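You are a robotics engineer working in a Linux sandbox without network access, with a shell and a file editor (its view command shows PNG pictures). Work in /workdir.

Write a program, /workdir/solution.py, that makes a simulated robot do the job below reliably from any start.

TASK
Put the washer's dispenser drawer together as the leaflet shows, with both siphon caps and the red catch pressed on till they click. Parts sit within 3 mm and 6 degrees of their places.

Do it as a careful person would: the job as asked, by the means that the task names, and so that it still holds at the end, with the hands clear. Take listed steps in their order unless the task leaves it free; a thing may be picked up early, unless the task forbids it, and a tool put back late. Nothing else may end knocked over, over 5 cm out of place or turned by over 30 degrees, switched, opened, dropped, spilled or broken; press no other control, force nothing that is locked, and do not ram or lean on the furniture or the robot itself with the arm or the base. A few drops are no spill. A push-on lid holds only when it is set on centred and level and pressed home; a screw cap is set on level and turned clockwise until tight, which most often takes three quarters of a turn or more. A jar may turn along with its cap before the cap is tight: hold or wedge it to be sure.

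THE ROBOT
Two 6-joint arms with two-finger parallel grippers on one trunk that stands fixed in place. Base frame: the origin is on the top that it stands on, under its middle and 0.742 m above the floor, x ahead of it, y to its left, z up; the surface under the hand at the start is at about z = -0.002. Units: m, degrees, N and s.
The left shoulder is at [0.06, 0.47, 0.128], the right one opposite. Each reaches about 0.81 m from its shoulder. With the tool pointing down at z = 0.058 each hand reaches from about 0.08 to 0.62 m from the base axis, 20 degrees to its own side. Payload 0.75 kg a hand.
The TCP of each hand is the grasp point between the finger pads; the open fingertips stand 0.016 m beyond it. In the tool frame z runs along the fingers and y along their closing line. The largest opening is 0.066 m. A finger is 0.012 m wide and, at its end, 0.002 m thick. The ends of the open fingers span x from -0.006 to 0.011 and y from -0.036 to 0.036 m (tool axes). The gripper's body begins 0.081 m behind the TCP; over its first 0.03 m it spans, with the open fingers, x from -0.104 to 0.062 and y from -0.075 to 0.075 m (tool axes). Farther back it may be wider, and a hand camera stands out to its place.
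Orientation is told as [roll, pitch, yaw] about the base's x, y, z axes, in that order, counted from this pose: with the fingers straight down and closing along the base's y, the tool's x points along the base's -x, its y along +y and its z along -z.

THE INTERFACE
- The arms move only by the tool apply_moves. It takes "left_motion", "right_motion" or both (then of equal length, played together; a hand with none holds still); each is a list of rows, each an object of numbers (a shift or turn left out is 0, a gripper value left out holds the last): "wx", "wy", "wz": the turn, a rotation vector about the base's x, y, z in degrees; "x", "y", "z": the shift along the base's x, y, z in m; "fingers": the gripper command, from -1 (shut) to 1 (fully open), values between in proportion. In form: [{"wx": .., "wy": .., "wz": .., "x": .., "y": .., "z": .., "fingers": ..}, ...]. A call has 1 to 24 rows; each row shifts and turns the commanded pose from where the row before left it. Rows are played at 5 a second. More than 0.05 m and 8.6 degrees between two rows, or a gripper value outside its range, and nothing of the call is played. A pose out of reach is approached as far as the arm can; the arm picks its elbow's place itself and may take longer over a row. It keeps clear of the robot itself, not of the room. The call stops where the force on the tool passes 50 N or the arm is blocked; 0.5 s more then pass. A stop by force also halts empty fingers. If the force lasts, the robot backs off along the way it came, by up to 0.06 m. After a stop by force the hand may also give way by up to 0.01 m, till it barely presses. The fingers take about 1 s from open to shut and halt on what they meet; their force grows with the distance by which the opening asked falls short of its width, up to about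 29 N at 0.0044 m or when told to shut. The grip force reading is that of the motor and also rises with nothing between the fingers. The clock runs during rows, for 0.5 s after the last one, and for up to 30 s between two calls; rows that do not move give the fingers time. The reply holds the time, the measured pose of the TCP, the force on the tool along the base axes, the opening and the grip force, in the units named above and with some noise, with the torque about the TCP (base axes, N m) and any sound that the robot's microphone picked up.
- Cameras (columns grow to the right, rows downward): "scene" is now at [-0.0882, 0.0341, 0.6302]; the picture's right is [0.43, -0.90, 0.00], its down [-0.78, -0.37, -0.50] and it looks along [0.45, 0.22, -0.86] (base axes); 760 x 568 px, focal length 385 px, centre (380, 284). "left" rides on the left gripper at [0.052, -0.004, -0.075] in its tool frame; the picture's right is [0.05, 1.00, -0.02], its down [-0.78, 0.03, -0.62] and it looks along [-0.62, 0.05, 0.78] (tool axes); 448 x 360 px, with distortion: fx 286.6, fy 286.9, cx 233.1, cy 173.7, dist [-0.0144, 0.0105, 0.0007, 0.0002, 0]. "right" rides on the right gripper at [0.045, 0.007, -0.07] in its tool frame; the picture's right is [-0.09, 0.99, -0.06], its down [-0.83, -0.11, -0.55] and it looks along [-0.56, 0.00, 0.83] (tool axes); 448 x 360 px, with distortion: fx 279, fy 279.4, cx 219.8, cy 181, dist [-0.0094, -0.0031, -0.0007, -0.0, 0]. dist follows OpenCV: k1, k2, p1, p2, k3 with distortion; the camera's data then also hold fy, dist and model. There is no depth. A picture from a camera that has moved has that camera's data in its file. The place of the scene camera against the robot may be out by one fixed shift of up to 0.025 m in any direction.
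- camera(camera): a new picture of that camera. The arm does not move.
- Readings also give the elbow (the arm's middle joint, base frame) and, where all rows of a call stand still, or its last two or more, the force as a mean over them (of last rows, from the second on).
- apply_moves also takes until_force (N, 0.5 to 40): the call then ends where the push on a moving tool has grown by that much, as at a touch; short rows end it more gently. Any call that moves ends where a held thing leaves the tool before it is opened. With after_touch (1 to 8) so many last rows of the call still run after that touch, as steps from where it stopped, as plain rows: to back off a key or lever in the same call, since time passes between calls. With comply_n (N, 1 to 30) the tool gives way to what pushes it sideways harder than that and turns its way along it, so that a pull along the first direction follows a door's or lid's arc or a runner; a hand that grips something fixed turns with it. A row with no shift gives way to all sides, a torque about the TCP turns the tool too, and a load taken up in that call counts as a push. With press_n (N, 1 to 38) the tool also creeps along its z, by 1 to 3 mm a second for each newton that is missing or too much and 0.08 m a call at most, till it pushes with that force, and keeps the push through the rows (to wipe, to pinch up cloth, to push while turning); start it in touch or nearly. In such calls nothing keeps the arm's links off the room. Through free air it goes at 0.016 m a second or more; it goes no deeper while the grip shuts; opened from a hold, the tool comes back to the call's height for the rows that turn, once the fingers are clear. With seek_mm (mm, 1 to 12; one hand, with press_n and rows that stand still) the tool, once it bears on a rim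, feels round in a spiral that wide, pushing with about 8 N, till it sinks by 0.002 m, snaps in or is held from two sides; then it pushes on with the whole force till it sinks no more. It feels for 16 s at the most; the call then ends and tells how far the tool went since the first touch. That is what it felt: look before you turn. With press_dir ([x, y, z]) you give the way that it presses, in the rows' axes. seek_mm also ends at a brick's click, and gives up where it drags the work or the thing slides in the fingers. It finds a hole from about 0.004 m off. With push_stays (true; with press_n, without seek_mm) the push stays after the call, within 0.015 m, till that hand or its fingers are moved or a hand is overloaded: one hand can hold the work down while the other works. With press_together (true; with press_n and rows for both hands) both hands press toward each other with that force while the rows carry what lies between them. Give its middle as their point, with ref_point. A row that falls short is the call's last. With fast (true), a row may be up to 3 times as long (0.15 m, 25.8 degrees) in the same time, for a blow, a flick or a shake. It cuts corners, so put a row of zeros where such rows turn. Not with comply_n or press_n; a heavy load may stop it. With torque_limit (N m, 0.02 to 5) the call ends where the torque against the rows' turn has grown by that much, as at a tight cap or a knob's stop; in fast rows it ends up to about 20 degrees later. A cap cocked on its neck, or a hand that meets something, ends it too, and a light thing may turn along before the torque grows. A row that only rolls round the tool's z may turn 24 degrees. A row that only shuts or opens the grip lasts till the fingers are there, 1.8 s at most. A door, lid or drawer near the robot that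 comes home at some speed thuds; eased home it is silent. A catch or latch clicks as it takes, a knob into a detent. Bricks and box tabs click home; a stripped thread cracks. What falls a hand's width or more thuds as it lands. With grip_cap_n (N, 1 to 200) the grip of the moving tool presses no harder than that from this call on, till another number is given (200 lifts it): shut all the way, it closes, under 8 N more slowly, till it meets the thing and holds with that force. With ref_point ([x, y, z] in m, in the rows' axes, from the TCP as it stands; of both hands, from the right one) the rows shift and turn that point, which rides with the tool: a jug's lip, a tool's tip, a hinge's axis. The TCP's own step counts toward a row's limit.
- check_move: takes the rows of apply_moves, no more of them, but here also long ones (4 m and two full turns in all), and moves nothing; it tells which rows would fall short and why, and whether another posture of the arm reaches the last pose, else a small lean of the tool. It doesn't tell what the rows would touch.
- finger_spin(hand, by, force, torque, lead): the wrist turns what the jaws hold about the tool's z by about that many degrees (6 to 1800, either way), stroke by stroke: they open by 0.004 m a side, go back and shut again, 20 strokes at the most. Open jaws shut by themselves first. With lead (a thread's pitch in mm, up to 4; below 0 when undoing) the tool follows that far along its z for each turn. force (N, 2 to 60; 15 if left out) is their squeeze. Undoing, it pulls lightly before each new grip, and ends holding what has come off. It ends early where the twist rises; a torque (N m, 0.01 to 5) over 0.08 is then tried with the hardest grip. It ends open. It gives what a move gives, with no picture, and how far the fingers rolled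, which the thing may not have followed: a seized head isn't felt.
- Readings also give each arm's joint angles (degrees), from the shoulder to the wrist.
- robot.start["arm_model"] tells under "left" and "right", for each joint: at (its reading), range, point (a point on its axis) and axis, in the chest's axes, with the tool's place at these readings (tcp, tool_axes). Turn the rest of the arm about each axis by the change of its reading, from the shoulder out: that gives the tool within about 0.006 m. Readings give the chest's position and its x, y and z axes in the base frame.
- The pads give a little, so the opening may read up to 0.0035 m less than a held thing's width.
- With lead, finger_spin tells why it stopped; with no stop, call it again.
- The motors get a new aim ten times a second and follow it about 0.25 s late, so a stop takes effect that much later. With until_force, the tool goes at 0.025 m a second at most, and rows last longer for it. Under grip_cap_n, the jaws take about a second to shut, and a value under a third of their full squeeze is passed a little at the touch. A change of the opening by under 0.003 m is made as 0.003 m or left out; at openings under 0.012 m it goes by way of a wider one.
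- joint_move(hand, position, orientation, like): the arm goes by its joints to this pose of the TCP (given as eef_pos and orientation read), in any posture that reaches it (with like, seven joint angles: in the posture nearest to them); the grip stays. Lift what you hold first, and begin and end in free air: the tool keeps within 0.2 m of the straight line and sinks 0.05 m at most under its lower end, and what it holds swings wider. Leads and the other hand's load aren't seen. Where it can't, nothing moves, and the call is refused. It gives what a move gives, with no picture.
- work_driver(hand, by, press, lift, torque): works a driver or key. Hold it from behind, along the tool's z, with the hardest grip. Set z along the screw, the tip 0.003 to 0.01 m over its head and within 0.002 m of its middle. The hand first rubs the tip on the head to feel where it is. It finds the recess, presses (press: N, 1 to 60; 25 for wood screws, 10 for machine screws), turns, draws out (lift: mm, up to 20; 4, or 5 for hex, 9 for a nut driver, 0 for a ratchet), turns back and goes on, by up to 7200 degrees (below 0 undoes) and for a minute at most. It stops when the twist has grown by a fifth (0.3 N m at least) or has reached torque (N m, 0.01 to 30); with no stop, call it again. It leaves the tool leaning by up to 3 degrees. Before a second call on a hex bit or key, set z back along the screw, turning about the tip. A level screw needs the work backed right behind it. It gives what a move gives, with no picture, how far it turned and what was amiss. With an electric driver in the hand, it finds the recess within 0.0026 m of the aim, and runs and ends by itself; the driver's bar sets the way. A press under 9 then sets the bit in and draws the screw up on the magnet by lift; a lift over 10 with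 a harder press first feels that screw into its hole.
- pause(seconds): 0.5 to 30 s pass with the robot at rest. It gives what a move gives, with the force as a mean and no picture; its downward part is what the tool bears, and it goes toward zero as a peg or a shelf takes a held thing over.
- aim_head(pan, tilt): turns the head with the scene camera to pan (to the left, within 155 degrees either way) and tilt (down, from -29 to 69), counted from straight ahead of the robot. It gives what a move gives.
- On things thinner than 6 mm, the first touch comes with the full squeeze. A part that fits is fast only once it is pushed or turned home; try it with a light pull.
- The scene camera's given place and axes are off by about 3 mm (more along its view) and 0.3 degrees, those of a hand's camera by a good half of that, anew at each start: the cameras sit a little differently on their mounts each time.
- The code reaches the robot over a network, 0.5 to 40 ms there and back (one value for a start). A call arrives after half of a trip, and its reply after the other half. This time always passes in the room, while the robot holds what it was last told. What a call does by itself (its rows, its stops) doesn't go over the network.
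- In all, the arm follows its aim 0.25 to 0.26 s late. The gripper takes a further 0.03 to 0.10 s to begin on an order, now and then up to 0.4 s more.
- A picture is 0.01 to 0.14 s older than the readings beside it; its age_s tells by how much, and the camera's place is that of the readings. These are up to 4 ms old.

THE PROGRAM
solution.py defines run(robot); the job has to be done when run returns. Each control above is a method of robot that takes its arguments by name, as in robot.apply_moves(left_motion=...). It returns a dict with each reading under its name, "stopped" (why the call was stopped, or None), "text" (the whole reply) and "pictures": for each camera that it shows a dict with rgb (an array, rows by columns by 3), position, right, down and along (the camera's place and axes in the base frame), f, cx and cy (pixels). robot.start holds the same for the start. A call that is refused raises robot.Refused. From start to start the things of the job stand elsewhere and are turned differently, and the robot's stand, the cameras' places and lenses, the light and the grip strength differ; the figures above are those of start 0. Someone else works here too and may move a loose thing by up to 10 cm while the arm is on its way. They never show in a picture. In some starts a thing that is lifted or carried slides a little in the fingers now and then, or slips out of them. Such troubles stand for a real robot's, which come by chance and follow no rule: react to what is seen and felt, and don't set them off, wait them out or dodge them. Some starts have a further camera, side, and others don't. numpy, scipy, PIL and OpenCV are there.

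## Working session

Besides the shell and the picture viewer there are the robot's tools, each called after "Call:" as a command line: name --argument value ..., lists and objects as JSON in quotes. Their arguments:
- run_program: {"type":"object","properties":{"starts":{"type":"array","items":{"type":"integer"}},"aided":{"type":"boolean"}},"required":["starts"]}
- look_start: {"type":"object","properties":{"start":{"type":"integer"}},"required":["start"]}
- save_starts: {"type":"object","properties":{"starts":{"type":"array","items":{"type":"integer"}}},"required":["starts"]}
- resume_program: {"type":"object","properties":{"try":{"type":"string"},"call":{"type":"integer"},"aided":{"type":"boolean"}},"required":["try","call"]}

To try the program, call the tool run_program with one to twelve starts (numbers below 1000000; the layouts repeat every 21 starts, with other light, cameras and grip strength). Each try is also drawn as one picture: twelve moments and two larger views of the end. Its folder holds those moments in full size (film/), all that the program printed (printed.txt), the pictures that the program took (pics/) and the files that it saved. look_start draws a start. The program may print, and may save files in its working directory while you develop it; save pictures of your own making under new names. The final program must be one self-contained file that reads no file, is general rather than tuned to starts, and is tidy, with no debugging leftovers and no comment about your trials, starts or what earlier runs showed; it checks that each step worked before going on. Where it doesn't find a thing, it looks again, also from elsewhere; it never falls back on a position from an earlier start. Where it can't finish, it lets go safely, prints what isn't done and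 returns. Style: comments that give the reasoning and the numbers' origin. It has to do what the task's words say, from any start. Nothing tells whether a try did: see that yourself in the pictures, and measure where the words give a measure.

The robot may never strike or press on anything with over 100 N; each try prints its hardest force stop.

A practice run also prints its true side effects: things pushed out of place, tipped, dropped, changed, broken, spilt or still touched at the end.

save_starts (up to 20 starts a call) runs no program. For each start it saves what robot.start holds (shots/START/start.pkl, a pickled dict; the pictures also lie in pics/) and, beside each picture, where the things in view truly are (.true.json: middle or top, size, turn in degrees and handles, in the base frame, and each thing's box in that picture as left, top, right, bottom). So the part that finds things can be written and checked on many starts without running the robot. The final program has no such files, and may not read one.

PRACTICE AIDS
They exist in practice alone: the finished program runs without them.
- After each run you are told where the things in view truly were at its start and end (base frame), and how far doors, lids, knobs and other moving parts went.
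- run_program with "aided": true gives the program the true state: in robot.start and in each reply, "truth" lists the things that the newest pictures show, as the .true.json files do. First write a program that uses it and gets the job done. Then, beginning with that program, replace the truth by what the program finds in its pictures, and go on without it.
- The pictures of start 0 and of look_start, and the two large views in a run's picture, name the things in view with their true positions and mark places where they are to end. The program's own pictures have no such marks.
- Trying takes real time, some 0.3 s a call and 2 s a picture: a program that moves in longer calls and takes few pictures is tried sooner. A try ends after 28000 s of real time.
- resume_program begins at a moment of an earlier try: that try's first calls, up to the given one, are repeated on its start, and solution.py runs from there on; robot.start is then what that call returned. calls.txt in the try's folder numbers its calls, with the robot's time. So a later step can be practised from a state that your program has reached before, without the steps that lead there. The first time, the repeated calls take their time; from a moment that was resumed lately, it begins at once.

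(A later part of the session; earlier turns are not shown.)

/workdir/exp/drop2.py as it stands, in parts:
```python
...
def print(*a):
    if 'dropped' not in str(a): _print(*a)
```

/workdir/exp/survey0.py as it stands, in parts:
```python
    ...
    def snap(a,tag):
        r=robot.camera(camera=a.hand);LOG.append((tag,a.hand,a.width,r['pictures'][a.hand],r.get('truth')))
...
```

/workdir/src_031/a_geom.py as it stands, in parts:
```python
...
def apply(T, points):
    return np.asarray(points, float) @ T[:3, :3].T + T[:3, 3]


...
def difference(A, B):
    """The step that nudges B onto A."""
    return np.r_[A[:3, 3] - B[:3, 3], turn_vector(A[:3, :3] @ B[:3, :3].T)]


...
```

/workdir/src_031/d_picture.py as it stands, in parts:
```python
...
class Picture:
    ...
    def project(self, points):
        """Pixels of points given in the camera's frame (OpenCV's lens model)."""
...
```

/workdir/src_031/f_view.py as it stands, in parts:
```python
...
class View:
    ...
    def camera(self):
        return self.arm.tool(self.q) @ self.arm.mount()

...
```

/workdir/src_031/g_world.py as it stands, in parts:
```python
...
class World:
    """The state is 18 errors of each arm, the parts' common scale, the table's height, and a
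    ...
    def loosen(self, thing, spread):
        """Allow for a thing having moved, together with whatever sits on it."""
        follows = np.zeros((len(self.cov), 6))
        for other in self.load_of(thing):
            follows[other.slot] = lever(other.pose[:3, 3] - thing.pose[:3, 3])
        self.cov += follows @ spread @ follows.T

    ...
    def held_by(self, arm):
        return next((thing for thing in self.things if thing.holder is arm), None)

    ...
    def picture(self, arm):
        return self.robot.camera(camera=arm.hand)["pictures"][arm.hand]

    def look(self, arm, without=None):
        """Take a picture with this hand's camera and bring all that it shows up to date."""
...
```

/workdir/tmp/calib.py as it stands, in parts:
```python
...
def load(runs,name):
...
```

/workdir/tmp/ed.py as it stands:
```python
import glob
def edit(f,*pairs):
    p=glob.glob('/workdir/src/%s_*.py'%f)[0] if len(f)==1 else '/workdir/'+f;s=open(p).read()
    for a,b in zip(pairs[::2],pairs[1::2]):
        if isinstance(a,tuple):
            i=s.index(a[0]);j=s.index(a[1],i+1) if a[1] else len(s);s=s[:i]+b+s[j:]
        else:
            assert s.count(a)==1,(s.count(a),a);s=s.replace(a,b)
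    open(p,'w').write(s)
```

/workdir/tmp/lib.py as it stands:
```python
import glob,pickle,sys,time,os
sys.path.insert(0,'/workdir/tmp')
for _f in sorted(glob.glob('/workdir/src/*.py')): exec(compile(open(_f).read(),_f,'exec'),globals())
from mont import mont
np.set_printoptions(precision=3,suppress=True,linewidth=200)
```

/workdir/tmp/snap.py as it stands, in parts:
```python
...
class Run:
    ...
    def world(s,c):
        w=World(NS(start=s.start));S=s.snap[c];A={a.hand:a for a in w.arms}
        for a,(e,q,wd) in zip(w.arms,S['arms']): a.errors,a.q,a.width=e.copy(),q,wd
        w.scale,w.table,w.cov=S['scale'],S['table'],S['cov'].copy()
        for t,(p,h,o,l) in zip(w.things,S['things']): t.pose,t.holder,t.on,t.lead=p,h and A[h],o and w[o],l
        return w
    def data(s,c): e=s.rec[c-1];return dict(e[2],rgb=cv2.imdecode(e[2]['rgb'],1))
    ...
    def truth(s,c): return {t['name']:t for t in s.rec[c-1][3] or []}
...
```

```bash
cd /workdir && cp final_031.py solution.py && sed -n 1,290p src/g_world.py
```

```text
# ----------------------------------------------------------------------------------------
# What is known about the room: one Kalman filter over the arms' errors and all the things
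# ----------------------------------------------------------------------------------------

LEAFLET_HEIGHT = 0.27  # it is the tallest thing on the table


class Thing:
    """`pose` is None until it is found, and in the tool's frame while it has a `holder`."""

    def __init__(self, name, model, slot):
        self.name, self.model, self.slot = name, model, slot
        self.pose = self.holder = self.on = self.last_seen = None
        self.checked = False  # a close picture has confirmed it
        self.doubted = False  # a picture has missed it since
        self.handled = False  # it has been in a hand, so it may have fallen
        self.lead = 0.0  # how much better the pictures fit it this way round than the other
        self.failures = collections.Counter()  # how often each (arm, grip) has failed on it

    def in_room(self):
        return self.holder.tool() @ self.pose if self.holder else self.pose


class World:
    """The state is 18 errors of each arm, the parts' common scale, the table's height, and a
    shift and a turn of each thing. Every fitted outline corrects all of them, so the arms get
    calibrated on the very parts that they handle."""

    SCALE, TABLE = 36, 37
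    # Joint offsets (degrees), base (mm, degrees) and camera (mm, degrees) before any picture.
    ARM_DOUBT = np.r_[np.array([0.8, 0.7, 0.7, 2.2, 2.2, 2.2]) * DEG, [5 * MM] * 3, [0.6 * DEG] * 3,
                      np.array([2.5, 1.5, 3.0]) * MM, [0.3 * DEG] * 3]

    def __init__(self, robot):
        self.robot = robot
        self.arms = [Arm(robot, "left"), Arm(robot, "right")]
        kinds = [("drawer", DRAWER), ("fascia", FASCIA), ("softener insert", SOFTENER_INSERT),
                 ("bleach insert", BLEACH_INSERT), ("block", BLOCK), ("gate", GATE),
                 ("softener cap", SOFTENER_CAP), ("bleach cap", BLEACH_CAP), ("catch", CATCH)]
        self.things = [Thing(name, model, slice(38 + 6 * i, 44 + 6 * i))
                       for i, (name, model) in enumerate(kinds)]
        self.scale, self.table = 1.0, 0.0
        self.bare = np.ones(MAP_SIZE[::-1], bool)  # where nothing unknown stands
        self.used = np.zeros(MAP_SIZE[::-1], np.uint8)  # where a known thing has stood
        # Sizes vary by some percent, and the table's height by about a centimetre.
        doubts = np.r_[self.ARM_DOUBT, self.ARM_DOUBT, 0.05, 8 * MM, np.zeros(6 * len(kinds))]
        self.cov = np.diag(doubts ** 2)

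    def __getitem__(self, name):
        return next(thing for thing in self.things if thing.name == name)

    def put(self, thing, T, spread, on=None, holder=None):
        """Start a thing's estimate afresh: on the table, on another thing or in a hand."""
        thing.pose, thing.on, thing.holder = T, on, holder
        follows = np.zeros((6, len(self.cov)))
        if on is not None:
            follows[:, on.slot] = lever(T[:3, 3] - on.pose[:3, 3])
            follows[:3, self.SCALE] = (T[:3, 3] - on.pose[:3, 3]) / self.scale
        elif holder is None:
            follows[2, [self.TABLE, self.SCALE]] = 1, (T[2, 3] - self.table) / self.scale
        shared = follows @ self.cov
        self.cov[thing.slot], self.cov[:, thing.slot] = shared, shared.T
        self.cov[thing.slot, thing.slot] = shared @ follows.T + spread

    def loosen(self, thing, spread):
        """Allow for a thing having moved, together with whatever sits on it."""
        follows = np.zeros((len(self.cov), 6))
        for other in self.load_of(thing):
            follows[other.slot] = lever(other.pose[:3, 3] - thing.pose[:3, 3])
        self.cov += follows @ spread @ follows.T

    def load_of(self, thing):
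        """A thing and all that sits on it."""
        return sum((self.load_of(other) for other in self.placed() if other.on is thing), [thing])

    def lose(self, thing):
        for other in self.load_of(thing):
            if other.pose is not None:
                other.last_seen = other.in_room()
            other.pose = other.holder = other.on = None
            other.checked = other.doubted = False

    def held_by(self, arm):
        return next((thing for thing in self.things if thing.holder is arm), None)

    def middle(self, thing):
        return apply(thing.in_room(), thing.model.shape.middle * self.scale)

    def drift(self, arm, q, point):
        """How an arm's errors shift and turn a point that rides on its tool."""
        first, H = 18 * self.arms.index(arm), np.zeros((6, len(self.cov)))
        joints = twice(arm.base()[:3, :3]) @ arm.chain.jacobian(q + arm.errors[:6])
        H[:, first:first + 6] = lever(point - arm.tool(q)[:3, 3]) @ joints
        H[:, first + 6:first + 12] = lever(point - arm.chain.shoulder)
        return H

    def sight(self, view, T, holder):
        """A pose in the camera's frame, and how that changes with the arms' errors."""
        arm, camera, carried = view.arm, view.camera(), 0
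        if holder:
            q = view.q if holder is arm else holder.q
            T = holder.tool(q) @ T
            carried = self.drift(holder, q, T[:3, 3])
        H, first = carried - self.drift(arm, view.q, T[:3, 3]), 18 * self.arms.index(arm) + 12
        H[:, first:first + 6] = -lever(T[:3, 3] - camera[:3, 3]) @ twice(arm.tool(view.q)[:3, :3])
        return inverse(camera) @ T, twice(camera[:3, :3].T) @ H

    def expect(self, view, thing):
        """Where a picture should show a thing, that pose's Jacobian, and one picture's noise."""
        guess, H = self.sight(view, thing.pose, thing.holder)
        H[:, thing.slot] = twice(guess[:3, :3] @ thing.pose[:3, :3].T)
        H[:3, self.SCALE] = -guess[:3, 3] / self.scale
        # Edges show some tenths of a millimetre off, which falsifies small things' distance.
        shape = thing.model.shape
        error = 0.7 * MM / np.linalg.norm(shape.high - shape.low)
        ray = np.r_[guess[:3, 3], 0, 0, 0] * error
        noise = np.outer(ray, ray) + spread_of(0.15, 0.5 * error / DEG)
        if thing.holder is not view.arm:
            # What the 18 errors leave unexplained of an arm's pose.
            noise += lever(guess[:3, 3]) @ spread_of(0.3, 0.1) @ lever(guess[:3, 3]).T
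        return guess, H, noise

    def correct(self, fit, guess, H, noise):
        """The Kalman step, in a form that allows for a picture telling only part of a pose."""
        shared = self.cov @ H.T
        gain = shared @ np.linalg.inv(np.eye(6) + fit.information @ (H @ shared + noise))
        step = gain @ (fit.pull + fit.information @ difference(fit.pose, guess))
        self.cov -= gain @ fit.information @ shared.T
        self.cov = (self.cov + self.cov.T) / 2
        for i, arm in enumerate(self.arms):
            arm.errors = arm.errors + step[18 * i:18 * i + 18]
        self.scale, self.table = self.scale + step[self.SCALE], self.table + step[self.TABLE]
        for thing in self.things:
            if thing.pose is not None:
                thing.pose = nudged(thing.pose, step[thing.slot])

    def find_fingers(self, arm, data, width):
        """The fingertips' place in the picture shows where the camera really sits."""
        view, tips = View(arm, data, width), fingertip_model(width)
        guess, H = self.sight(view, np.eye(4), arm)
        noise = spread_of(0.4, 1.0)
        fit = search_fit(Picture(data), tips, 1.0, guess, H @ self.cov @ H.T + noise)
        if fit.support > 0.6 and fit.surprise < 25:
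            self.correct(fit, guess, H, noise)

    def placed(self):
        return [thing for thing in self.things if thing.pose is not None and thing.holder is None]

    def corners(self, thing):
        return apply(thing.in_room(), thing.model.shape.corners * self.scale)

    def in_front(self, view, thing, guess):
        """The things that may hide some of this one, with their poses in the camera's frame."""
        def cone(model, T):
            middle = apply(T, model.shape.middle * self.scale)
            radius = 0.6 * np.linalg.norm(model.shape.high - model.shape.low)
            sine = radius / np.linalg.norm(middle)
            return unit(middle), math.asin(sine) if sine < 1 else math.pi

        way, angle = cone(thing.model, guess)
        result = []
        for other in self.things:
            if other is not thing and other.pose is not None:
                T = inverse(view.camera()) @ other.in_room()
                other_way, other_angle = cone(other.model, T)
                if way @ other_way > math.cos(min(angle + other_angle, math.pi)):
                    # A held part's edges also vanish in front of a thing of its own colour.
                    blends = thing.holder is view.arm and other.model.colour == thing.model.colour
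                    result.append((other.model, T, 4 if blends else 1))
        return result

    def fit(self, view, thing, looser=np.zeros((6, 6)), search=True):
        guess, H, noise = self.expect(view, thing)
        spread = H @ self.cov @ H.T + noise + H[:, thing.slot] @ looser @ H[:, thing.slot].T
        fit = (search_fit if search else Fit)(view.picture, thing.model, self.scale, guess, spread,
                                              self.in_front(view, thing, guess))
        # Half of the outline has to be there, and within five standard deviations of its place.
        fit.good = fit.support > 0.5 and fit.evidence > 25 and fit.surprise < 25
        return fit

    def refit(self, view, thing, fit):
        """A clearly better fit, if the thing has shifted on its ground or between the pads."""
        before = thing.pose
        if thing.holder:
            # It can slide down and pivot about the line between the pads.
            down, about = -thing.holder.tool()[2, :3], lever(before[:3, 3] - PAD)
            play = about @ spread_of((2.5, 0.3, 2.5), (1, 5, 1)) @ about.T
            starts = [(0.003 * slide + 0.002 * abs(pivot),
                       pose(turn_y(pivot * DEG), PAD + slide * MM * down) @ shifted(before, -PAD))
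                      for slide in (0, 4, 8) for pivot in (0, -10, 10, -20, 20, -32, 32)]
        else:
            level = not (thing.on or self.askew(thing) or thing.model is FASCIA and before[2, 2] < 0.9)
            play = spread_of((4, 4, 0.7), (0.7, 0.7, 6)) if level else spread_of(3, 4)
            starts = [(0, before)]
        best = (fit.support + 0.08 if fit.good else 0.6, before, fit)
        for handicap, thing.pose in starts:
            trial = self.fit(view, thing, play, search=not handicap)
            if trial.good and trial.support - handicap > best[0]:
                best = (trial.support - handicap, thing.pose, trial)
        thing.pose = best[1]
        if best[2] is not fit:
            self.loosen(thing, play)
        return best[2]

    def track(self, view, thing):
        """Use what a picture shows of a known thing."""
        guess = self.expect(view, thing)[0]
        expected = Outline(view.picture, thing.model, self.scale, guess, self.in_front(view, thing, guess))
        # Edge-on in front of the drawer, the fascia is white on white and only misleads.
        edge_on = thing.model is FASCIA and thing.on and abs(inverse(guess)[1, 3]) < 0.04
        if edge_on or expected.weight.sum() < 40:
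            return
        fit = self.fit(view, thing)
        if expected.share > 0.25 and not (fit.good and fit.support > 0.85):
            fit = self.refit(view, thing, fit)
        if fit.good:
            self.correct(fit, *self.expect(view, thing))
            view.fits[thing] = fit
            if thing.model.two_ended and thing.on is None and thing.holder is None and thing.lead < 3:
                self.weigh_ends(view, thing)
        elif expected.share > 0.3 and not thing.holder:
            view.missed.add(thing)
            thing.doubted |= view.within(expected, "table") > 0.4

    def askew(self, thing):
        """Whether a loose thing leans on something or lies on top of it."""
        ups = np.array([(thing.pose @ twin)[2, :3] for twin in thing.model.twins])
        level = max((ups @ rest[2]).max() for rest in thing.model.rests) > math.cos(8 * DEG)
        return not level or self.corners(thing)[:, 2].min() > self.table + 5 * MM

    def lies_flat(self, fascia):
        return fascia.pose[2, 2] < 0.9 and not self.askew(fascia)

    def rivals(self, thing):
        """The other ways round in which a thing would have nearly the same outline."""
        R, model = thing.pose[:3, :3], thing.model
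        turned = [R @ turn_y(math.pi) if model is CATCH else REVERSED @ R]
        if model in (SOFTENER_INSERT, BLEACH_INSERT):
            turned = [R @ turn_y(angle * DEG) for angle in (90, 180, 270)]
            turned += [R @ turn_x(angle * DEG) for angle in (90, 270) if model is BLEACH_INSERT]
        elif model is FASCIA and self.lies_flat(thing):
            over = turn_z(heading(R[:, 0])) @ model.rests[2 if R[2, 1] < 0 else 1]
            turned += [over, REVERSED @ over]
        elif model is FASCIA and R[2, 2] < 0.9:
            turned = [R @ turn(math.pi * axis) for axis in np.eye(3)]
        floor = self.corners(thing)[:, 2].min() if self.askew(thing) else self.table
        return [model.resting(rotation, self.middle(thing), floor, self.scale) for rotation in turned]

    def weigh_ends(self, view, thing):
        """Compare a thing's pose with its rivals, and take one of those if it fits better."""
        T, rivals = thing.pose, self.rivals(thing)
        looser = spread_of(4, 3) if self.askew(thing) else spread_of((4, 4, 0), (0, 0, 2))
        if thing.model is CATCH:
            fit, rival = view.fits[thing], rivals[0]
            ours, theirs = (self.slot_shows(view, fit.pose @ inverse(T) @ U) for U in (T, rival))
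            thing.lead += (ours - theirs) * ramp(fit.share, 0.75, 0.9)
        else:
            trials = []
            for thing.pose in rivals + [T]:
                fit = self.fit(view, thing, looser)
                merit = 4 * fit.support + self.mark_shows(view, thing.model, fit.pose)
                trials.append((merit, fit.share, thing.pose))
            ours, share, _ = trials.pop()
            theirs, their_share, rival = max(trials, key=lambda trial: trial[0])
            thing.lead += (ours - theirs) * ramp(min(share, their_share), 0.4, 0.8)
        if thing.lead < -0.2:
            thing.lead *= -1
            self.put(thing, rival, looser + spread_of(0.3, 0.3))
            fit = self.fit(view, thing)
            if fit.good:
                self.correct(fit, *self.expect(view, thing))

    def mark_shows(self, view, model, T):
        if model in (SOFTENER_INSERT, BLEACH_INSERT):
            return self.mouth_shows(view, model, T)
        return self.stripe_shows(view, T) if model is FASCIA else 0.0

    def mouth_shows(self, view, model, T):
        """Positive if an insert, at T in the camera's frame, shows a bright rim round a dark hollow,
        negative if it should but doesn't."""
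        side = np.linspace([1, -0.7, 1], [1, 0.7, 1], 8)
        square = np.vstack([side @ turn_z(angle * DEG) for angle in (0, 90, 180, 270)])
        # One ring lies on the 3 mm wide rim, two lie inside it.
        rings = np.array([square * (model.shape.high - [mm * MM, mm * MM, 0]) for mm in (2, 5, 7)])
        rings = apply(T, rings * self.scale)
        uv = view.picture.project(rings)
        uv = uv[:, (view.picture.shows(uv) & (pixels_at(view.colours[model.colour], uv) > 0.5)).all(0)]
        if uv.shape[1] < 12:
```

```bash
cd /workdir && sed -n 1,54p src/i_plan.py; sed -n 145,330p src/i_plan.py
```

```text
# ----------------------------------------------------------------------------------------
# The leaflet's steps, and choosing a hand and a grip for each
# ----------------------------------------------------------------------------------------

class Grip:
    """The pads pinch `width` mm at `point` of a part. They close along the y axis of `frame`, a
    rotation of the part's axes; the hand leans by `lean` degrees about that line, camera side up."""

    def __init__(self, point, width, frame, lean, cost, deeper):
        self.point, self.width, self.cost = np.array(point) * MM, width * MM, cost
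        self.rotation = frame @ FINGERS_DOWN @ turn_y(lean * DEG)
        self.pad = PAD - [0, 0, deeper * MM]

    def tool(self, scale, back=0.0):
        """The tool's pose in the part's frame, with `back` still to go."""
        return pose(self.rotation, self.point * scale - self.rotation @ (self.pad + back * UP))

    def as_held(self, held):
        """This grip as it has turned out, with the part at `held` in the tool's frame."""
        grip = copy.copy(self)
        grip.rotation, grip.point, grip.pad = held[:3, :3].T, np.zeros(3), held[:3, 3]
        return grip

    def opening(self, scale, spare):
        return min(OPEN, self.width * scale + spare)


class Scoop(Grip):
    """On its back the fascia rests on its guides, with 7 mm of air under its top edge. One
    fingertip of the open hand slides in there, as flat as the finger rail lets the hand lie. It
    lifts that edge till the fascia slopes as the fingers do, and only then the jaws shut."""

    SLOPE, EDGE, HEEL = 40 * DEG, np.array([0, 5.6, 67]) * MM, np.array([0, 12.8, 0]) * MM
    SPARE = 22 * MM

    def tool(self, scale, back=0.0):
        square = shifted(super().tool(scale), -self.EDGE * scale - [0, self.SPARE / 2, 0])
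        return pose(turn_x(self.SLOPE), self.EDGE * scale + back * turn_x(20 * DEG) @ UP) @ square

    def opening(self, scale, spare):
        return super().opening(scale, self.SPARE if spare == PICK_SPARE else spare)


# Leans with their costs. A part that stands is taken from above, leaning only for reach. One
# that lies has to turn by a right angle: about half of it at the table and half at its seat.
FROM_ABOVE = [(0, 0), (12, 0.3), (-12, 0.3), (24, 1), (-24, 1.2), (34, 2)]
ASLANT = [(40, 0), (45, 0.2), (35, 0.2), (-45, 2), (-50, 2)]
# These only serve to move or turn a part on the table.
CROSSWISE = [(90, 0), (-90, 0), (70, 1), (-70, 1), (110, 1), (-110, 1), (135, 2), (-135, 2)]
ALONG_X, ALONG_Y, ALONG_Z = turn_z(90 * DEG), np.eye(3), turn_x(-90 * DEG)



class Planner:
    def __init__(self, world, step, without=()):
        self.world, self.step, self.thing = world, step, world[step.name]
        self.space = Space(world, [self.thing, *without])

    def has_room(self, T, margin=12 * MM):
        points = apply(T, self.thing.model.shape.points * self.world.scale)
        return self.space.heights(points, margin).max() < self.world.table + MM

    def cost(self, arm, poses, opening, play=math.inf):
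        """The cost of passing through these tool poses, if they have to be met within `play`."""
        cost = max(arm.strain(arm.joints_for(T)) for T in poses)
        if cost < math.inf:
            # With the elbow bent by less than 70 degrees, the arm begins to move in jerks.
            cost += 0.2 * MM / play * max(70 - arm.joints_for(poses[1])[2] / DEG, 0)
            cost += self.space.crowding(arm, arm.joints_for(poses[-1]))
            points = hand_points(arm, opening)
            in_front = points[:, 2] > -15 * MM  # the fingertips have to pass closer than the rest
            for T in poses:
                tips, rest = apply(T, points[in_front]), apply(T, points[~in_front])
                if self.space.gap(tips, 0) < 0.5 * MM or self.space.gap(rest, 4 * MM) < 4 * MM:
                    return math.inf
                cost += 0.7 * (self.space.gap(tips, 4 * MM) < 0.5 * MM)
                cost += 0.7 * (self.space.gap(rest, 16 * MM) < 8 * MM)
        return cost

    def blind(self, arm, tool, point):
        """Whether something hides a point from the camera of a hand at that pose."""
        return self.space.gap(np.linspace((tool @ arm.mount())[:3, 3], point, 30), 0) < 0

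    def options(self, T, picking, rise, among=None, play=math.inf):
        """For each (arm, grip) that works on the part at T: its cost and the part's best twin."""
        scale, result = self.world.scale, {}
        for arm, grip in among or itertools.product(self.world.arms, self.step.grips):
            opening = grip.opening(scale, PICK_SPARE if picking else DROP_SPARE)
            for twin in self.thing.model.twins:
                tool = T @ twin @ grip.tool(scale)
                # A round part would roll from between jaws that aren't level.
                if (abs(tool[2, 1]) < 0.14 or len(self.thing.model.twins) <= 4) and tool[2, 2] < -0.45:
                    approach = T @ twin @ grip.tool(scale, 0.045)
                    poses = [tool, shifted(tool, rise * UP)] + [approach] * picking
                    cost = self.cost(arm, poses, opening, play) + grip.cost / 2
                    if picking and cost < math.inf:
                        cost += 1.5 * self.thing.failures[arm, grip]
                        cost += 1.5 * self.blind(arm, approach, tool[:3, 3])
                    if cost < result.get((arm, grip), [math.inf])[0]:
                        result[arm, grip] = cost, twin
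        return result

    def endings(self, seat, among=None):
        return self.options(seat, False, self.step.mouth + 0.025, among, self.step.play.min())

    def stops(self, arms, places=20):
        """Poses, with their costs, in which the part could rest within easy reach of these arms."""
        world, model = self.world, self.thing.model
        room = cv2.distanceTransform(np.uint8(self.space.top < world.table + MM), cv2.DIST_L2, 5) * CELL
        room -= np.sort(model.shape.high - model.shape.low)[0] / 2
        cost = 8 * np.maximum(0.06 - room, 0) + 100 * ((room < 0.014) | (MAP_XY[..., 0] < 0.08))
        cost += 2 * np.linalg.norm(MAP_XY - world.middle(self.thing)[:2], axis=2)
        for arm in world.arms:
            reach = np.linalg.norm(MAP_XY - arm.chain.shoulder[:2], axis=2)
            cost += 100 * (reach < 0.2) + 40 * (reach - 0.36) ** 2 * (arm in arms)
        for _ in range(places):
            at = np.unravel_index(cost.argmin(), cost.shape)
            for rank, rest in enumerate(model.rests if cost[at] < 100 else ()):
                for yaw in range(0, 360 // len(model.twins) if abs(rest[2, 2]) > 0.9 else 360, 30):
                    T = model.resting(turn_z(yaw * DEG) @ rest, MAP_XY[at], world.table, world.scale)
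                    if self.has_room(T):
                        yield cost[at] + rank, T
            cost[np.linalg.norm(MAP_XY - MAP_XY[at], axis=2) < 0.035] = 100

    def plan(self, seat, held=None, direct=True):
        """The cheapest next carry towards the seat, for a part at rest or already `held` in a grip.

        A stop on the table lets the other hand take over, or the same one with another grip.
        """
        thing = self.thing
        picks = {(thing.holder, held): (0, None)} if held else self.options(thing.pose, True, 0.035)
        if not picks:
            return self.plan_raising() if thing.model is FASCIA else None
        least, best = math.inf, None
        for key, (cost, twin) in self.endings(seat, picks).items() if direct else ():
            if picks[key][0] + cost < least:
                least, best = picks[key][0] + cost, Carry(*key, picks[key][1], twin, False)
        ends = self.endings(seat) if least > STOP_COST else {}
        if not ends:
            return best
        first, last = (min(choice, key=lambda key: choice[key][0]) for choice in (picks, ends))
        for stop_cost, stop in self.stops({first[0], last[0]}):
            if STOP_COST + stop_cost + picks[first][0] + ends[last][0] < least:
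                drops = self.options(stop, False, 0.035, picks)
                again = self.options(stop, True, 0.035, ends) if drops else {}
                if again:
                    key = min(drops, key=lambda key: picks[key][0] + drops[key][0])
                    cost = STOP_COST + stop_cost + picks[key][0] + drops[key][0] \
                        + min(again[other][0] + ends[other][0] for other in again)
                    if cost < least:
                        least, best = cost, Carry(*key, picks[key][1], stop @ drops[key][1], True)
        return best

    def plan_raising(self):
        """For a fascia that lies: a grip that stands it up, or a carry to where there is one."""
        world, here = self.world, self.thing.pose

        def smooth(arm, tools):
            return np.abs(np.diff([arm.joints_for(T) for T in tools], axis=0)).max() < 45 * DEG

        def best_at(T):
            result = (math.inf, None)
            for arm, grip in itertools.product(world.arms, RAISING_GRIPS):
                if isinstance(grip, Scoop) == (T[2, 1] < 0):
                    tools = [T @ grip.tool(world.scale, back) for back in (0.045, 0)]
                    tools += [tool for _, tool in raising(world, grip, T)]
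                    cost = grip.cost + self.cost(arm, tools, grip.opening(world.scale, PICK_SPARE))
                    cost += 3 * self.thing.failures[arm, grip] * (T is here)
                    if cost < result[0] and smooth(arm, tools):
                        result = cost, Carry(arm, grip, np.eye(4), None, False)
            return result

        least, best = best_at(here) if world.lies_flat(self.thing) else (math.inf, None)
        picks = self.options(here, True, 0.035, list(itertools.product(world.arms, FLAT_GRIPS)))
        first = min(picks, key=lambda key: picks[key][0], default=None)
        for stop_cost, stop in self.stops({first[0]}, 60) if picks else ():
            if STOP_COST + stop_cost + picks[first][0] < least:
                drops = self.options(stop, False, 0.035, picks)
                if drops:
                    key = min(drops, key=lambda key: picks[key][0] + drops[key][0])
                    cost = STOP_COST + stop_cost + picks[key][0] + drops[key][0] + best_at(stop)[0]
                    if cost < least:
                        least, best = cost, Carry(*key, np.eye(4), stop, True)
        return best

    def plan_set_down(self, held):
        """Any carry that leaves the held part at rest on the table."""
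        key = (self.thing.holder, held)
        for _, stop in self.stops({key[0]}):
            for _, twin in self.options(stop, False, 0.035, [key]).values():
                return Carry(*key, None, stop @ twin, True)
        return None


def plan_slide(world, step, seat, home):
    """Where a seat is hard to reach: a slide of the drawer that makes it much easier.

    The drawer stays within 35 mm and 20 degrees of `home`, so it still counts as in its place.
    """
    drawer = world["drawer"]
    placer, mover = (Planner(world, each, world.load_of(drawer)) for each in (step, SLIDE))

    def effort(T):
        endings = placer.endings(T @ inverse(drawer.pose) @ seat)
        return min((cost for cost, _ in endings.values()), default=math.inf)

    least, best = effort(drawer.pose) - 4, None
    picks = mover.options(drawer.pose, True, 0.035) if least > 0 else {}
    for way, yaw in itertools.product(range(0, 360, 30), (0, -10, 10, -20, 20)) if picks else ():
        T = nudged(home, np.r_[turn_z(way * DEG)[0] * 0.035, 0, 0, yaw * DEG])
        cost = effort(T) + abs(yaw) / 50 if mover.has_room(T) else math.inf
        for key, (extra, _) in mover.options(T, False, 0.035, picks).items() if cost < least else ():
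            if cost + (picks[key][0] + extra) / 2 < least:
                least, best = cost + (picks[key][0] + extra) / 2, Carry(*key, np.eye(4), T, True)
    return best
```

```bash
cd /workdir/tmp && cat > tilt.py <<'E'
import sys,re,glob,pickle,numpy as np
name={'catch':'release catch','bleach cap':'bleach siphon cap','softener cap':'softener siphon cap','gate':'liquid gate'}
part=sys.argv[1]
for r in sys.argv[2:]:
  for d in sorted(glob.glob('/workdir/runs/%03d_start*'%int(r))):
    L=open(d+'/log.txt').read().split('\n');start,REC,SNAP=pickle.load(open(d+'/rec.pkl','rb'))
    for i in [i for i,l in enumerate(L) if 'LOWER '+part in l and 'mouth 0.0' not in l]:
        o=[];h0=[re.search(r'in hand \(.*\)\((.*?)\)',l)[1].split()[1] for l in L[:i] if 'in hand' in l][-1:]
        for j,l in enumerate(L[i+1:],i+1):
            if 'SUNK True' in l or 'STEP' in l: break
            if ' look ' in l:
                c=int(l[1:].split()[0]);t=[x for x in REC[c-1][3] or [] if x['name']==name[part]];f=re.search(r'catch (\S+)',l)
                nx=next((re.search(r'hand\(.*?\)\((.*?)\)',m) for m in L[j:j+4] if 'hand(' in m),None)
                o.append('t%s[%s]>%s'%(t[0].get('tilt') if t else '?',f and f[1],nx and nx[1].split()[1]))
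        print(d.split('/')[-1][9:],h0,' '.join(o[:6]))
E
python tilt.py catch 28 29 30 32
```

```text
140 ['-0.3'] t1[0.93/173/0]>0.2 t1[0.91/169/0]>0.4 t0[0.91/169/0]>0.5
141 ['-0.1'] t1[0.90/160/1]>0.3 t0[0.86/151/1]>0.6 t1[0.84/148/0]>0.5
142 ['-0.1'] t0[0.90/148/1]>0.7 t1[0.85/141/1]>1.2 t1[0.90/148/0]>1.1
143 ['-0.1'] t1[0.92/176/1]>0.8 t0[0.92/176/0]>1.0 t0[0.89/170/0]>1.0
144 ['0.0'] t1[0.94/131/0]>-0.1 t0[0.93/130/0]>-0.2
145 ['-0.1'] t1[0.86/134/13]>-0.2 t1[0.90/138/5]>0.3
146 ['0.1'] t1[0.92/137/1]>1.1 t0[0.87/129/0]>1.3 t1[0.89/130/1]>-7.5 t1[0.90/133/4]>1.2 t1[0.87/128/0]>1.3 t1[0.89/130/0]>-7.6
155 ['0.0'] t0[0.92/157/0]>-0.4 t0[0.92/158/0]>-0.3 t0[0.93/159/0]>-0.4
159 ['-0.1'] t0[0.91/146/1]>0.8 t1[0.92/144/0]>-8.2 t9[0.94/151/0]>0.8 t8[0.86/138/1]>1.1 t1[0.83/134/2]>1.5 t1[0.91/146/0]>1.6
160 ['0.1'] t1[0.71/104/0]>1.8 t1[0.84/124/3]>-1.0 t2[0.91/139/1]>2.6
176 ['0.0'] t0[0.93/150/1]>0.0 t0[0.91/147/0]>0.4
218 ['-0.1'] t1[0.94/181/0]>-1.5 t1[0.92/179/0]>-1.2
147 ['-0.1'] t0[0.88/142/0]>0.4 t0[0.85/137/0]>0.5 t1[0.83/133/0]>0.4
150 ['0.0'] t0[0.85/146/0]>-0.2 t1[0.87/150/0]>-0.2
152 ['0.2'] t5[0.81/133/19]>1.9 t3[0.80/133/4]>1.4
154 ['-0.1'] t0[0.91/137/10]>0.2 t1[0.80/131/5]>0.8 t0[0.91/142/1]>1.0
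156 ['0.1'] t1[0.85/118/1]>1.2 t0[0.85/123/0]>1.5 t1[0.84/116/0]>1.8
161 ['-0.1'] t0[0.87/169/0]>0.3 t1[0.87/165/0]>0.3
162 ['0.2'] t1[0.89/129/2]>-1.5 t2[0.86/126/8]>-0.7 t1[0.93/135/3]>-0.3
163 ['0.0'] t1[0.95/159/2]>0.2 t0[0.95/153/0]>0.6 t0[0.91/146/0]>0.6
164 ['-0.0'] t1[0.91/136/0]>-0.1 t1[0.91/135/0]>0.1 t1[0.84/126/0]>0.0
165 ['0.1'] t0[0.94/174/1]>0.3 t0[0.94/174/0]>0.1 t1[0.92/170/0]>0.1
231 ['-0.1'] t0[0.95/164/0]>1.0 t0[0.95/164/0]>1.0 t0[0.74/128/0]>1.1
232 ['-0.0'] t0[0.87/115/1]>0.8 t0[0.89/118/0]>1.1
233 ['0.1'] t0[0.89/159/2]>0.4 t1[0.90/161/0]>0.7 t1[0.93/166/0]>0.6
234 ['-0.0'] t1[0.75/103/2]>0.9 t1[0.76/102/2]>1.1 t1[0.62/84/0]>0.8
235 ['0.0'] t0[0.90/121/1]>0.6 t1[0.97/122/0]>0.6 t1[0.97/123/0]>0.7
236 ['0.1'] t1[0.93/187/0]>0.5 t1[0.90/178/0]>0.7 t1[0.90/178/0]>0.7
237 ['-0.1'] t1[0.88/141/1]>0.9 t1[0.92/147/0]>0.7
238 ['-0.0'] t0[0.91/137/2]>0.1 t1[0.91/137/0]>0.2
239 ['-0.0'] t1[0.95/176/0]>-0.7 t1[0.94/176/0]>-0.7 t1[0.94/175/0]>-0.7
240 ['-0.1'] t1[0.87/142/1]>1.4 t0[0.90/147/0]>1.6 t1[0.84/136/0]>1.4
241 ['-0.1'] t0[0.84/143/1]>0.8 t0[0.81/139/2]>1.5 t2[0.87/145/0]>1.5
246 ['0.2'] t0[0.91/145/0]>0.1 t1[0.84/138/6]>0.8 t0[0.91/149/0]>0.8
307 ['0.0'] t0[0.78/135/1]>-0.0 t0[0.75/129/1]>-0.4 t1[0.75/129/0]>-0.8
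315 ['0.0'] t1[0.87/148/2]>1.1 t1[0.87/147/1]>1.3 t1[0.82/141/1]>1.6
```

```bash
cd /workdir && sed -n '/^class Outline/,$p' src/d_picture.py; cat tmp/snap.py tmp/slips.py | head -70; sed -n '/def look/,/^    def /p' src/g_world.py
```

```text
class Outline:
    """The edges of a model that a picture should show, the model being at T in the camera's frame.

    `others` are (model, pose, depth) of things that spoil an edge if they lie on its line of
    sight within `depth` times its distance. The normals point from an edge's marked side (the
    part, or its lit top face) to the other side.
    """

    def __init__(self, picture, model, scale, T, others=(), thin=1):
        shape = model.shape
        eye = inverse(T)[:3, 3] / scale
        sight = eye - shape.points
        facing = np.einsum("nkj,nj->nk", shape.normals, unit(sight))
        front = facing > 0
        index = np.flatnonzero((front[:, 0] != front[:, 1]) | (shape.sharp & front[:, 0]))[::thin]
        far = np.linalg.norm(sight[index], axis=1)
        index = index[~shape.blocks(shape.points[index], unit(sight[index]), far)]
        points = apply(T, shape.points[index] * scale)
        seen = picture.shows(picture.project(points)) & (points[:, 2] > 20 * MM)
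        for other, U, depth in others:
            local = apply(inverse(U), points[seen] * depth) / scale
            way = inverse(U)[:3, 3] / scale - local
            seen[seen] = ~other.shape.blocks(local, unit(way), np.linalg.norm(way, axis=1))
        self.share = shape.length[index[seen]].sum() / max(shape.length[index].sum(), 1e-9)
        index = index[seen]
        self.points, points = shape.points[index] * scale, points[seen]
        self.uv = picture.project(points)

        def drawn(way):
            return (picture.project(points + way @ T[:3, :3].T * 1e-5) - self.uv) * 1e5

        along = drawn(shape.along[index])
        length = np.linalg.norm(along, axis=1) * shape.length[index] * scale * thin
        self.normal = unit(along[:, ::-1] * [1, -1])
        u, v = shape.normals[index, 0], shape.normals[index, 1]
        contour = front[index, 0] != front[index, 1]
        beyond = shape.points[index] + unit(u + v) * 0.3 * MM
        self.rim = contour & ~shape.blocks(beyond, -unit(sight[index]), np.full(len(index), 1.0))
        top = (shape.normals[index, :, 2] > 0.9) & (facing[index] > 0.1)
        self.lit = ~self.rim & top.any(1) & (model.lit > 0)
        outward = np.where(contour[:, None], u + v, np.where(top[:, :1], v, u))
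        self.normal *= np.where(np.sum(drawn(outward) * self.normal, 1) < 0, -1, 1)[:, None]
        # Other creases and steps show only faintly, and either way round.
        self.weight = length * np.where(self.rim, 1.0, np.where(self.lit, model.lit, model.faint))
        self.paints, self.picture = model.paints, picture

    def response(self, uv, blur):
        """How well the picture at uv (samples x trials x 2) shows each sample's edge."""
        dx, dy = (pixels_at(slope, uv) for slope in self.picture.slopes(blur))
        normal = self.normal.astype(np.float32)
        fall = -(dx * normal[:, None, :1] + dy * normal[:, None, 1:])
        result = fall @ BRIGHTER.astype(np.float32)
        faint = ~self.rim & ~self.lit
        result[faint] = np.abs(result[faint])
        result[self.rim] = (fall[self.rim] @ self.paints.T).max(2)
        return np.maximum(result, 0)

    def best_shift(self, reach, blur=2.0):
        """The shift within `reach` pixels that lays the outline best on the picture's edges."""
        steps = np.arange(-(reach // 2.5), reach // 2.5 + 1) * 2.5
        shifts = np.array([(a, b) for a in steps for b in steps if math.hypot(a, b) <= reach])
        strength = self.response(self.uv[:, None] + shifts, blur)
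        score = self.weight @ (strength / (strength + 0.15)) / self.weight.sum()
        score *= 1 - 0.15 * np.sum(shifts ** 2, 1) / reach ** 2
        return shifts[score.argmax()], score.max()

    def matches(self, reach, blur):
        """Offset along each normal to the likeliest edge, and that edge's strength."""
        steps = np.arange(-reach - 1, reach + 1.01, 0.5)
        r = self.response(self.uv[:, None] + self.normal[:, None] * steps[:, None], blur)
        before, here, after = r[:, :-4], r[:, 2:-2], r[:, 4:]
        peak = (here >= r[:, 1:-3]) & (here > r[:, 3:-1])
        merit = peak * here / (here + 0.25) * np.exp(-(steps[2:-2] / reach) ** 2)
        n, k = np.arange(len(r)), merit.argmax(1)
        bend = np.minimum(before[n, k] - 2 * here[n, k] + after[n, k], -1e-6)
        offset = steps[k + 2] + np.clip((before[n, k] - after[n, k]) / (2 * bend), -0.5, 0.5)
        return offset, here[n, k] * peak[n, k]


class Fit:
    """A model's pose in the camera's frame, found by pulling its edges onto the picture's.

    `spread` is the covariance of the guess (shift, turn; camera's axes). Afterwards `support`
    is the part of the visible outline that lies on edges, `evidence` its length in pixels,
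    `surprise` the squared distance from the guess in standard deviations, and `information`
    and `pull` are the picture's normal equations at `pose`.
    """

    NOISE = 0.35     # pixels, for each STRETCH pixels of edge: neighbours err alike
    STRETCH = 20.0

    def __init__(self, picture, model, scale, guess, spread, others=(), start=None,
                 reaches=(7, 5, 3, 2, 2)):
        self.pose = guess if start is None else start
        self.support = self.evidence = self.share = 0.0
        stiffness = np.linalg.inv(spread)
        for reach in reaches:
            outline = Outline(picture, model, scale, self.pose, others, 2 if reach > 4 else 1)
            if len(outline.uv) < 8:
                self.support = self.evidence = 0.0
                return
            offset, strength = outline.matches(reach, 1.3 if reach > 4 else 0.7)
            aims = outline.uv + outline.normal * offset[:, None]
            clear = strength ** 2 / (strength ** 2 + 0.06 ** 2)  # a step of 6 % may be just grain
            for width in (reach, reach / 2, reach / 3, reach / 3):
                points = apply(self.pose, outline.points)
                miss = np.sum((aims - picture.project(points)) * outline.normal, 1)
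                side = outline.normal * picture.focal / points[:, 2:]
                move = np.c_[side, -np.sum(side * points[:, :2], 1) / points[:, 2]]
                J = np.c_[move, np.cross(points - self.pose[:3, 3], move)]
                slack = 0.4 + width + 0.25 * MM * picture.focal[0] / points[:, 2]
                agree = clear / (1 + (miss / slack) ** 2) ** 2
                w = outline.weight * agree / (self.STRETCH * self.NOISE ** 2)
                self.information, pull = J.T @ (J * w[:, None]), J.T @ (w * miss)
                step = np.linalg.solve(self.information + stiffness,
                                       pull + stiffness @ difference(guess, self.pose))
                self.pose, self.pull = nudged(self.pose, step), pull - self.information @ step
        self.outline, self.evidence, self.share = outline, outline.weight @ agree, outline.share
        self.support = self.evidence / outline.weight.sum()
        away = difference(self.pose, guess)
        self.surprise = away @ stiffness @ away


def search_fit(picture, model, scale, guess, spread, others=()):
    """A fit from a guess that may be many pixels off: slide the whole outline first."""
    middle = apply(guess, model.shape.middle * scale)
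    across = np.c_[np.eye(2), -middle[:2] / middle[2]] @ lever(middle - guess[:3, 3])[:3]
    to_pixels = picture.focal[:, None] / middle[2] * across
    scatter = to_pixels @ spread @ to_pixels.T
    reach = min(3 * math.sqrt(np.linalg.eigvalsh(scatter)[1]), 60)
    start = guess
    if reach > 5:
        outline = Outline(picture, model, scale, guess, others, 2)
        if len(outline.uv) >= 8:
            shift = outline.best_shift(reach)[0]
            start = nudged(guess, spread @ to_pixels.T @ np.linalg.solve(scatter + np.eye(2), shift))
    return Fit(picture, model, scale, guess, spread, others, start)
from lib import *
from types import SimpleNamespace as NS
class Run:
    def __init__(s,r):
        s.name=r;s.d='/workdir/runs/%03d_start%s'%(int(r.split('_')[0]),r.split('_')[1]);s.start,s.rec,s.snap=pickle.load(open(s.d+'/rec.pkl','rb'))
    def world(s,c):
        w=World(NS(start=s.start));S=s.snap[c];A={a.hand:a for a in w.arms}
        for a,(e,q,wd) in zip(w.arms,S['arms']): a.errors,a.q,a.width=e.copy(),q,wd
        w.scale,w.table,w.cov=S['scale'],S['table'],S['cov'].copy()
        for t,(p,h,o,l) in zip(w.things,S['things']): t.pose,t.holder,t.on,t.lead=p,h and A[h],o and w[o],l
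        return w
    def data(s,c): e=s.rec[c-1];return dict(e[2],rgb=cv2.imdecode(e[2]['rgb'],1))
    def view(s,w,c):
        S=s.snap[c];i=int(S['hand']=='right');a=w.arms[i];a.q,a.width=S['arms'][i][1:];return View(a,s.data(c),a.width)
    def truth(s,c): return {t['name']:t for t in s.rec[c-1][3] or []}
def over(w,v,z=2,box=None,only=None,gamma=1):
    im=cv2.resize((255*(v.picture.rgb[:,:,::-1]/255)**gamma).astype('u1'),None,fx=z,fy=z,interpolation=cv2.INTER_CUBIC);U=[]
    for th in w.things:
        if th.pose is None: continue
        G=w.expect(v,th)[0];o=Outline(v.picture,th.model,w.scale,G,w.in_front(v,th,G))
        if th.name==box: U=o.uv
        if only and th.name not in only: continue
        for q,r,l in zip(o.uv,o.rim,o.lit): cv2.circle(im,tuple((((q+.5)*z-.5)*16).round().astype(int).tolist()),18,(255,0,255) if r else (0,0,255) if l else (0,255,255),-1,cv2.LINE_AA,4)
    if len(U): a=np.maximum(U.min(0)-15,0)*z;b=(U.max(0)+15)*z;im=im[int(a[1]):int(b[1]),int(a[0]):int(b[0])]
    return im
def show(ims,cols,labels=None,scale=1):
    if os.path.exists('/workdir/tmp/a.png'): os.remove('/workdir/tmp/a.png')
    mont(ims,'/workdir/tmp/a.png',cols,scale,True,labels)
import glob,re,collections
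N=collections.Counter();n=0
for f in sorted(glob.glob('/workdir/runs/0[12]*/log.txt')):
    p=None;n+=1
    for l in open(f):
        m=re.search(r'PICK (.*?) (left|right)',l)
        if m: p=m[1];N[p]+=1
        if 'TROUBLE' in l and 'left the tool' in l: print(f.split('/')[-2],p,l[:50])
print(n,N)
    def look(self, arm, without=None):
        """Take a picture with this hand's camera and bring all that it shows up to date."""
        view = View(arm, self.picture(arm), arm.width)
        for other in self.arms:
            for solid in hand_solids(other.width) if other is not arm else ():
                corners = apply(inverse(view.camera()) @ other.tool(), solid)
                if corners[:, 2].min() > 0.03:
                    view.picture.hide(corners, 3)
        # Let the joint offsets drift a little, so that they fit best where the arm now works.
        joints = np.arange(6) + 18 * self.arms.index(arm)
        self.cov[joints, joints] += (0.02 * DEG) ** 2
        for thing in sorted(self.things, key=lambda thing: thing.holder is not arm):
            if thing.holder and thing is not without:
                # Only the other hand's camera can tell a small pivot from a slide.
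                own = thing.holder is arm
                slack = spread_of(0.1, 0.15) if own else spread_of((1, 0.2, 1), (0.3, 2, 0.3))
                down = np.r_[thing.holder.tool()[2, :3] * 1.2 * MM, 0, 0, 0]
                about = lever(thing.pose[:3, 3] - PAD)
                self.loosen(thing, np.outer(down, down) + about @ slack @ about.T)
            if thing.pose is not None and thing is not without:
                self.track(view, thing)
        return view
```

```bash
cd /workdir/tmp && export OMP_NUM_THREADS=1 OPENBLAS_NUM_THREADS=1 && cat > t18.py <<'E'
from snap import *
import glob,sys
orig=World.refit;CUR={}
def refit(w,v,th,fit):
    before=th.pose;r=orig(w,v,th,fit)
    if th.holder is v.arm and r is not fit:
        pts=r.outline.points;a=v.picture.project(apply(r.pose,pts));b=v.picture.project(apply(fit.pose,pts))
        d=np.abs(((a-b)*r.outline.normal).sum(1));o=np.argsort(d);cw=np.cumsum(r.outline.weight[o]);med=d[o][np.searchsorted(cw,cw[-1]/2)]
        t=[x for n,x in CUR['R'].truth(CUR['c']).items() if all(k in n for k in th.name.split())]
        tl=lambda f:math.acos(np.clip((v.camera()@f.pose)[2,2],-1,1))/DEG
        print(CUR['R'].name,CUR['c'],th.name,'sup %.2f(%d)->%.2f'%(fit.support,fit.good,r.support),'med px %.1f mean %.1f'%(med,np.average(d,weights=r.outline.weight)),'turn %.0f'%(np.linalg.norm(difference(r.pose,fit.pose)[3:])/DEG),'tilt old %.0f new %.0f true %s'%(tl(fit),tl(r),t and t[0].get('tilt')),flush=True)
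    return r
World.refit=refit
tr=World.track
World.track=lambda w,v,th:tr(w,v,th) if th.holder is v.arm else None
n=0
for r in sys.argv[1:]:
  for d in sorted(glob.glob('/workdir/runs/%03d_start*'%int(r))):
    R=Run('%s_%s'%(r,d.split('start')[1]));CUR['R']=R
    for c,S in R.snap.items():
        if c!='chk' and any(t[1]==S['hand'] for t in S['things']):
            w=R.world(c);a=w.arms[S['hand']=='right']
            if w.held_by(a).name=='fascia': continue
            w.picture=lambda arm:R.data(c);CUR['c']=c;w.look(a);n+=1
print(n)
E
(python t18.py 28 32 27 > o1.txt 2>&1 &  python t18.py 29 30 > o2.txt 2>&1; wait); cat o1.txt o2.txt
```

```text
28_142 150 catch sup 0.89(0)->0.90 med px 0.2 mean 0.2 turn 1 tilt old 0 new 1 true 0
28_142 251 softener insert sup 0.58(0)->0.90 med px 0.4 mean 1.3 turn 3 tilt old 0 new 3 true 3
28_143 139 catch sup 0.91(0)->0.92 med px 0.2 mean 0.2 turn 0 tilt old 0 new 0 true 1
28_146 147 catch sup 0.76(1)->0.89 med px 0.1 mean 0.2 turn 9 tilt old 1 new 9 true 1
28_146 158 catch sup 0.76(1)->0.89 med px 0.1 mean 0.2 turn 9 tilt old 0 new 9 true 1
28_159 138 catch sup 0.77(1)->0.92 med px 0.2 mean 0.4 turn 9 tilt old 1 new 9 true 1
28_159 144 catch sup 0.83(1)->0.94 med px 0.6 mean 2.4 turn 9 tilt old 0 new 9 true 9
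28_160 138 catch sup 0.67(0)->0.71 med px 2.2 mean 1.7 turn 2 tilt old 2 new 0 true 1
28_160 140 catch sup 0.66(1)->0.84 med px 0.5 mean 0.8 turn 3 tilt old 1 new 3 true 1
28_176 59 gate sup 0.48(0)->0.82 med px 1.5 mean 3.7 turn 5 tilt old 3 new 2 true 2
28_218 114 catch sup 0.84(1)->0.94 med px 0.2 mean 0.5 turn 2 tilt old 2 new 4 true 1
32_307 411 softener cap sup 0.83(1)->0.95 med px 1.1 mean 0.9 turn 4 tilt old 87 new 82 true 86
27_128 381 softener insert sup 0.38(0)->0.84 med px 0.8 mean 4.9 turn 1 tilt old 1 new 0 true 0
27_130 116 catch sup 0.78(1)->0.95 med px 0.5 mean 1.0 turn 5 tilt old 1 new 4 true 3
27_132 379 softener insert sup 0.76(0)->0.77 med px 0.1 mean 0.1 turn 0 tilt old 86 new 86 true 86
27_132 400 softener insert sup 0.18(0)->0.78 med px 13.5 mean 18.8 turn 28 tilt old 81 new 53 true 53
27_132 403 softener insert sup 0.90(0)->0.91 med px 0.1 mean 0.1 turn 0 tilt old 1 new 1 true 2
27_136 56 gate sup 0.78(0)->0.81 med px 0.2 mean 0.2 turn 1 tilt old 3 new 4 true 3
27_139 602 softener cap sup 0.80(1)->0.92 med px 0.7 mean 0.7 turn 1 tilt old 86 new 86 true 86
629
29_156 56 gate sup 0.70(0)->0.77 med px 0.5 mean 0.5 turn 2 tilt old 2 new 4 true 3
29_164 73 gate sup 0.58(0)->0.84 med px 1.0 mean 4.5 turn 5 tilt old 4 new 1 true 1
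29_164 281 softener insert sup 0.83(0)->0.84 med px 0.1 mean 0.1 turn 0 tilt old 1 new 1 true 1
29_165 116 catch sup 0.94(0)->0.94 med px 0.1 mean 0.1 turn 0 tilt old 1 new 0 true 0
30_233 59 gate sup 0.56(1)->0.83 med px 1.3 mean 3.8 turn 4 tilt old 0 new 3 true 3
30_239 60 gate sup 0.80(0)->0.83 med px 0.3 mean 0.3 turn 1 tilt old 2 new 3 true 2
605
```

```bash
cd /workdir/tmp && export OMP_NUM_THREADS=1 OPENBLAS_NUM_THREADS=1 && cat > t19.py <<'E'
from snap import *
import re
R=Run('32_315');L=open(R.d+'/log.txt').read().split('\n')
i=[i for i,l in enumerate(L) if 'LOWER catch' in l][-1];c=[int(l[1:].split()[0]) for l in L[:i] if ' look ' in l][-1]
w=R.world(c);a=w.arms[0];th=w['catch'];P0=th.pose
for t in w.things:
    if t is not th: t.pose=None
for k in [197,202,204,213,215,217,225,227,232,235,237,245,248,250,257,259,265,267,273,276,278,285]:
    w.picture=lambda arm:dict(R.data(c),rgb=cv2.imread('/workdir/runs/031_start315/pics/%03d_left.png'%k)[:,:,::-1].copy())
    v=w.look(a);d=difference(th.pose,P0);print(k,'%.2f'%(v.fits[th].support if th in v.fits else 0),'%.1f'%(d[4]/DEG),end=' | ')
E
python t19.py; echo; python - <<'E'
from ed import edit
edit('d','''        self.surprise = away @ stiffness @ away
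''','''        self.surprise = away @ stiffness @ away

    def apart(self, other):
        """By how many pixels this fit's edges lie beside the other's, on average."""
        outline = self.outline
        ours, theirs = (outline.picture.project(apply(fit.pose, outline.points)) for fit in (self, other))
        return np.average(np.abs(np.sum((ours - theirs) * outline.normal, 1)), weights=outline.weight)
''')
edit('g','''        thing.pose = best[1]
        if best[2] is not fit:
            self.loosen(thing, play)
        return best[2]
''','''        # A pose that merely hides the faint edges, and leaves the rest in place, is no sign of motion.
        if best[2] is fit or fit.good and best[2].apart(fit) < 2 * Fit.NOISE:
            thing.pose = before
            return fit
        thing.pose = best[1]
        self.loosen(thing, play)
        return best[2]
''')
E
python t19.py
```

```text
197 0.87 -0.3 | 202 0.80 -0.6 | 204 0.89 15.4 | 213 0.88 15.3 | 215 0.88 15.5 | 217 0.92 15.5 | 225 0.89 15.4 | 227 0.93 15.3 | 232 0.93 15.3 | 235 0.93 15.3 | 237 0.92 15.3 | 245 0.93 15.3 | 248 0.92 15.3 | 250 0.93 15.3 | 257 0.93 15.3 | 259 0.91 15.3 | 265 0.93 15.3 | 267 0.92 15.3 | 273 0.93 15.2 | 276 0.90 15.2 | 278 0.90 15.2 | 285 0.90 15.2 | 
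197 0.87 -0.3 | 202 0.80 -0.6 | 204 0.89 15.4 | 213 0.88 15.3 | 215 0.88 15.5 | 217 0.92 15.5 | 225 0.89 15.4 | 227 0.93 15.3 | 232 0.93 15.3 | 235 0.93 15.3 | 237 0.92 15.3 | 245 0.93 15.3 | 248 0.92 15.3 | 250 0.93 15.3 | 257 0.93 15.3 | 259 0.91 15.3 | 265 0.93 15.3 | 267 0.92 15.3 | 273 0.93 15.2 | 276 0.90 15.2 | 278 0.90 15.2 | 285 0.90 15.2 | 
```

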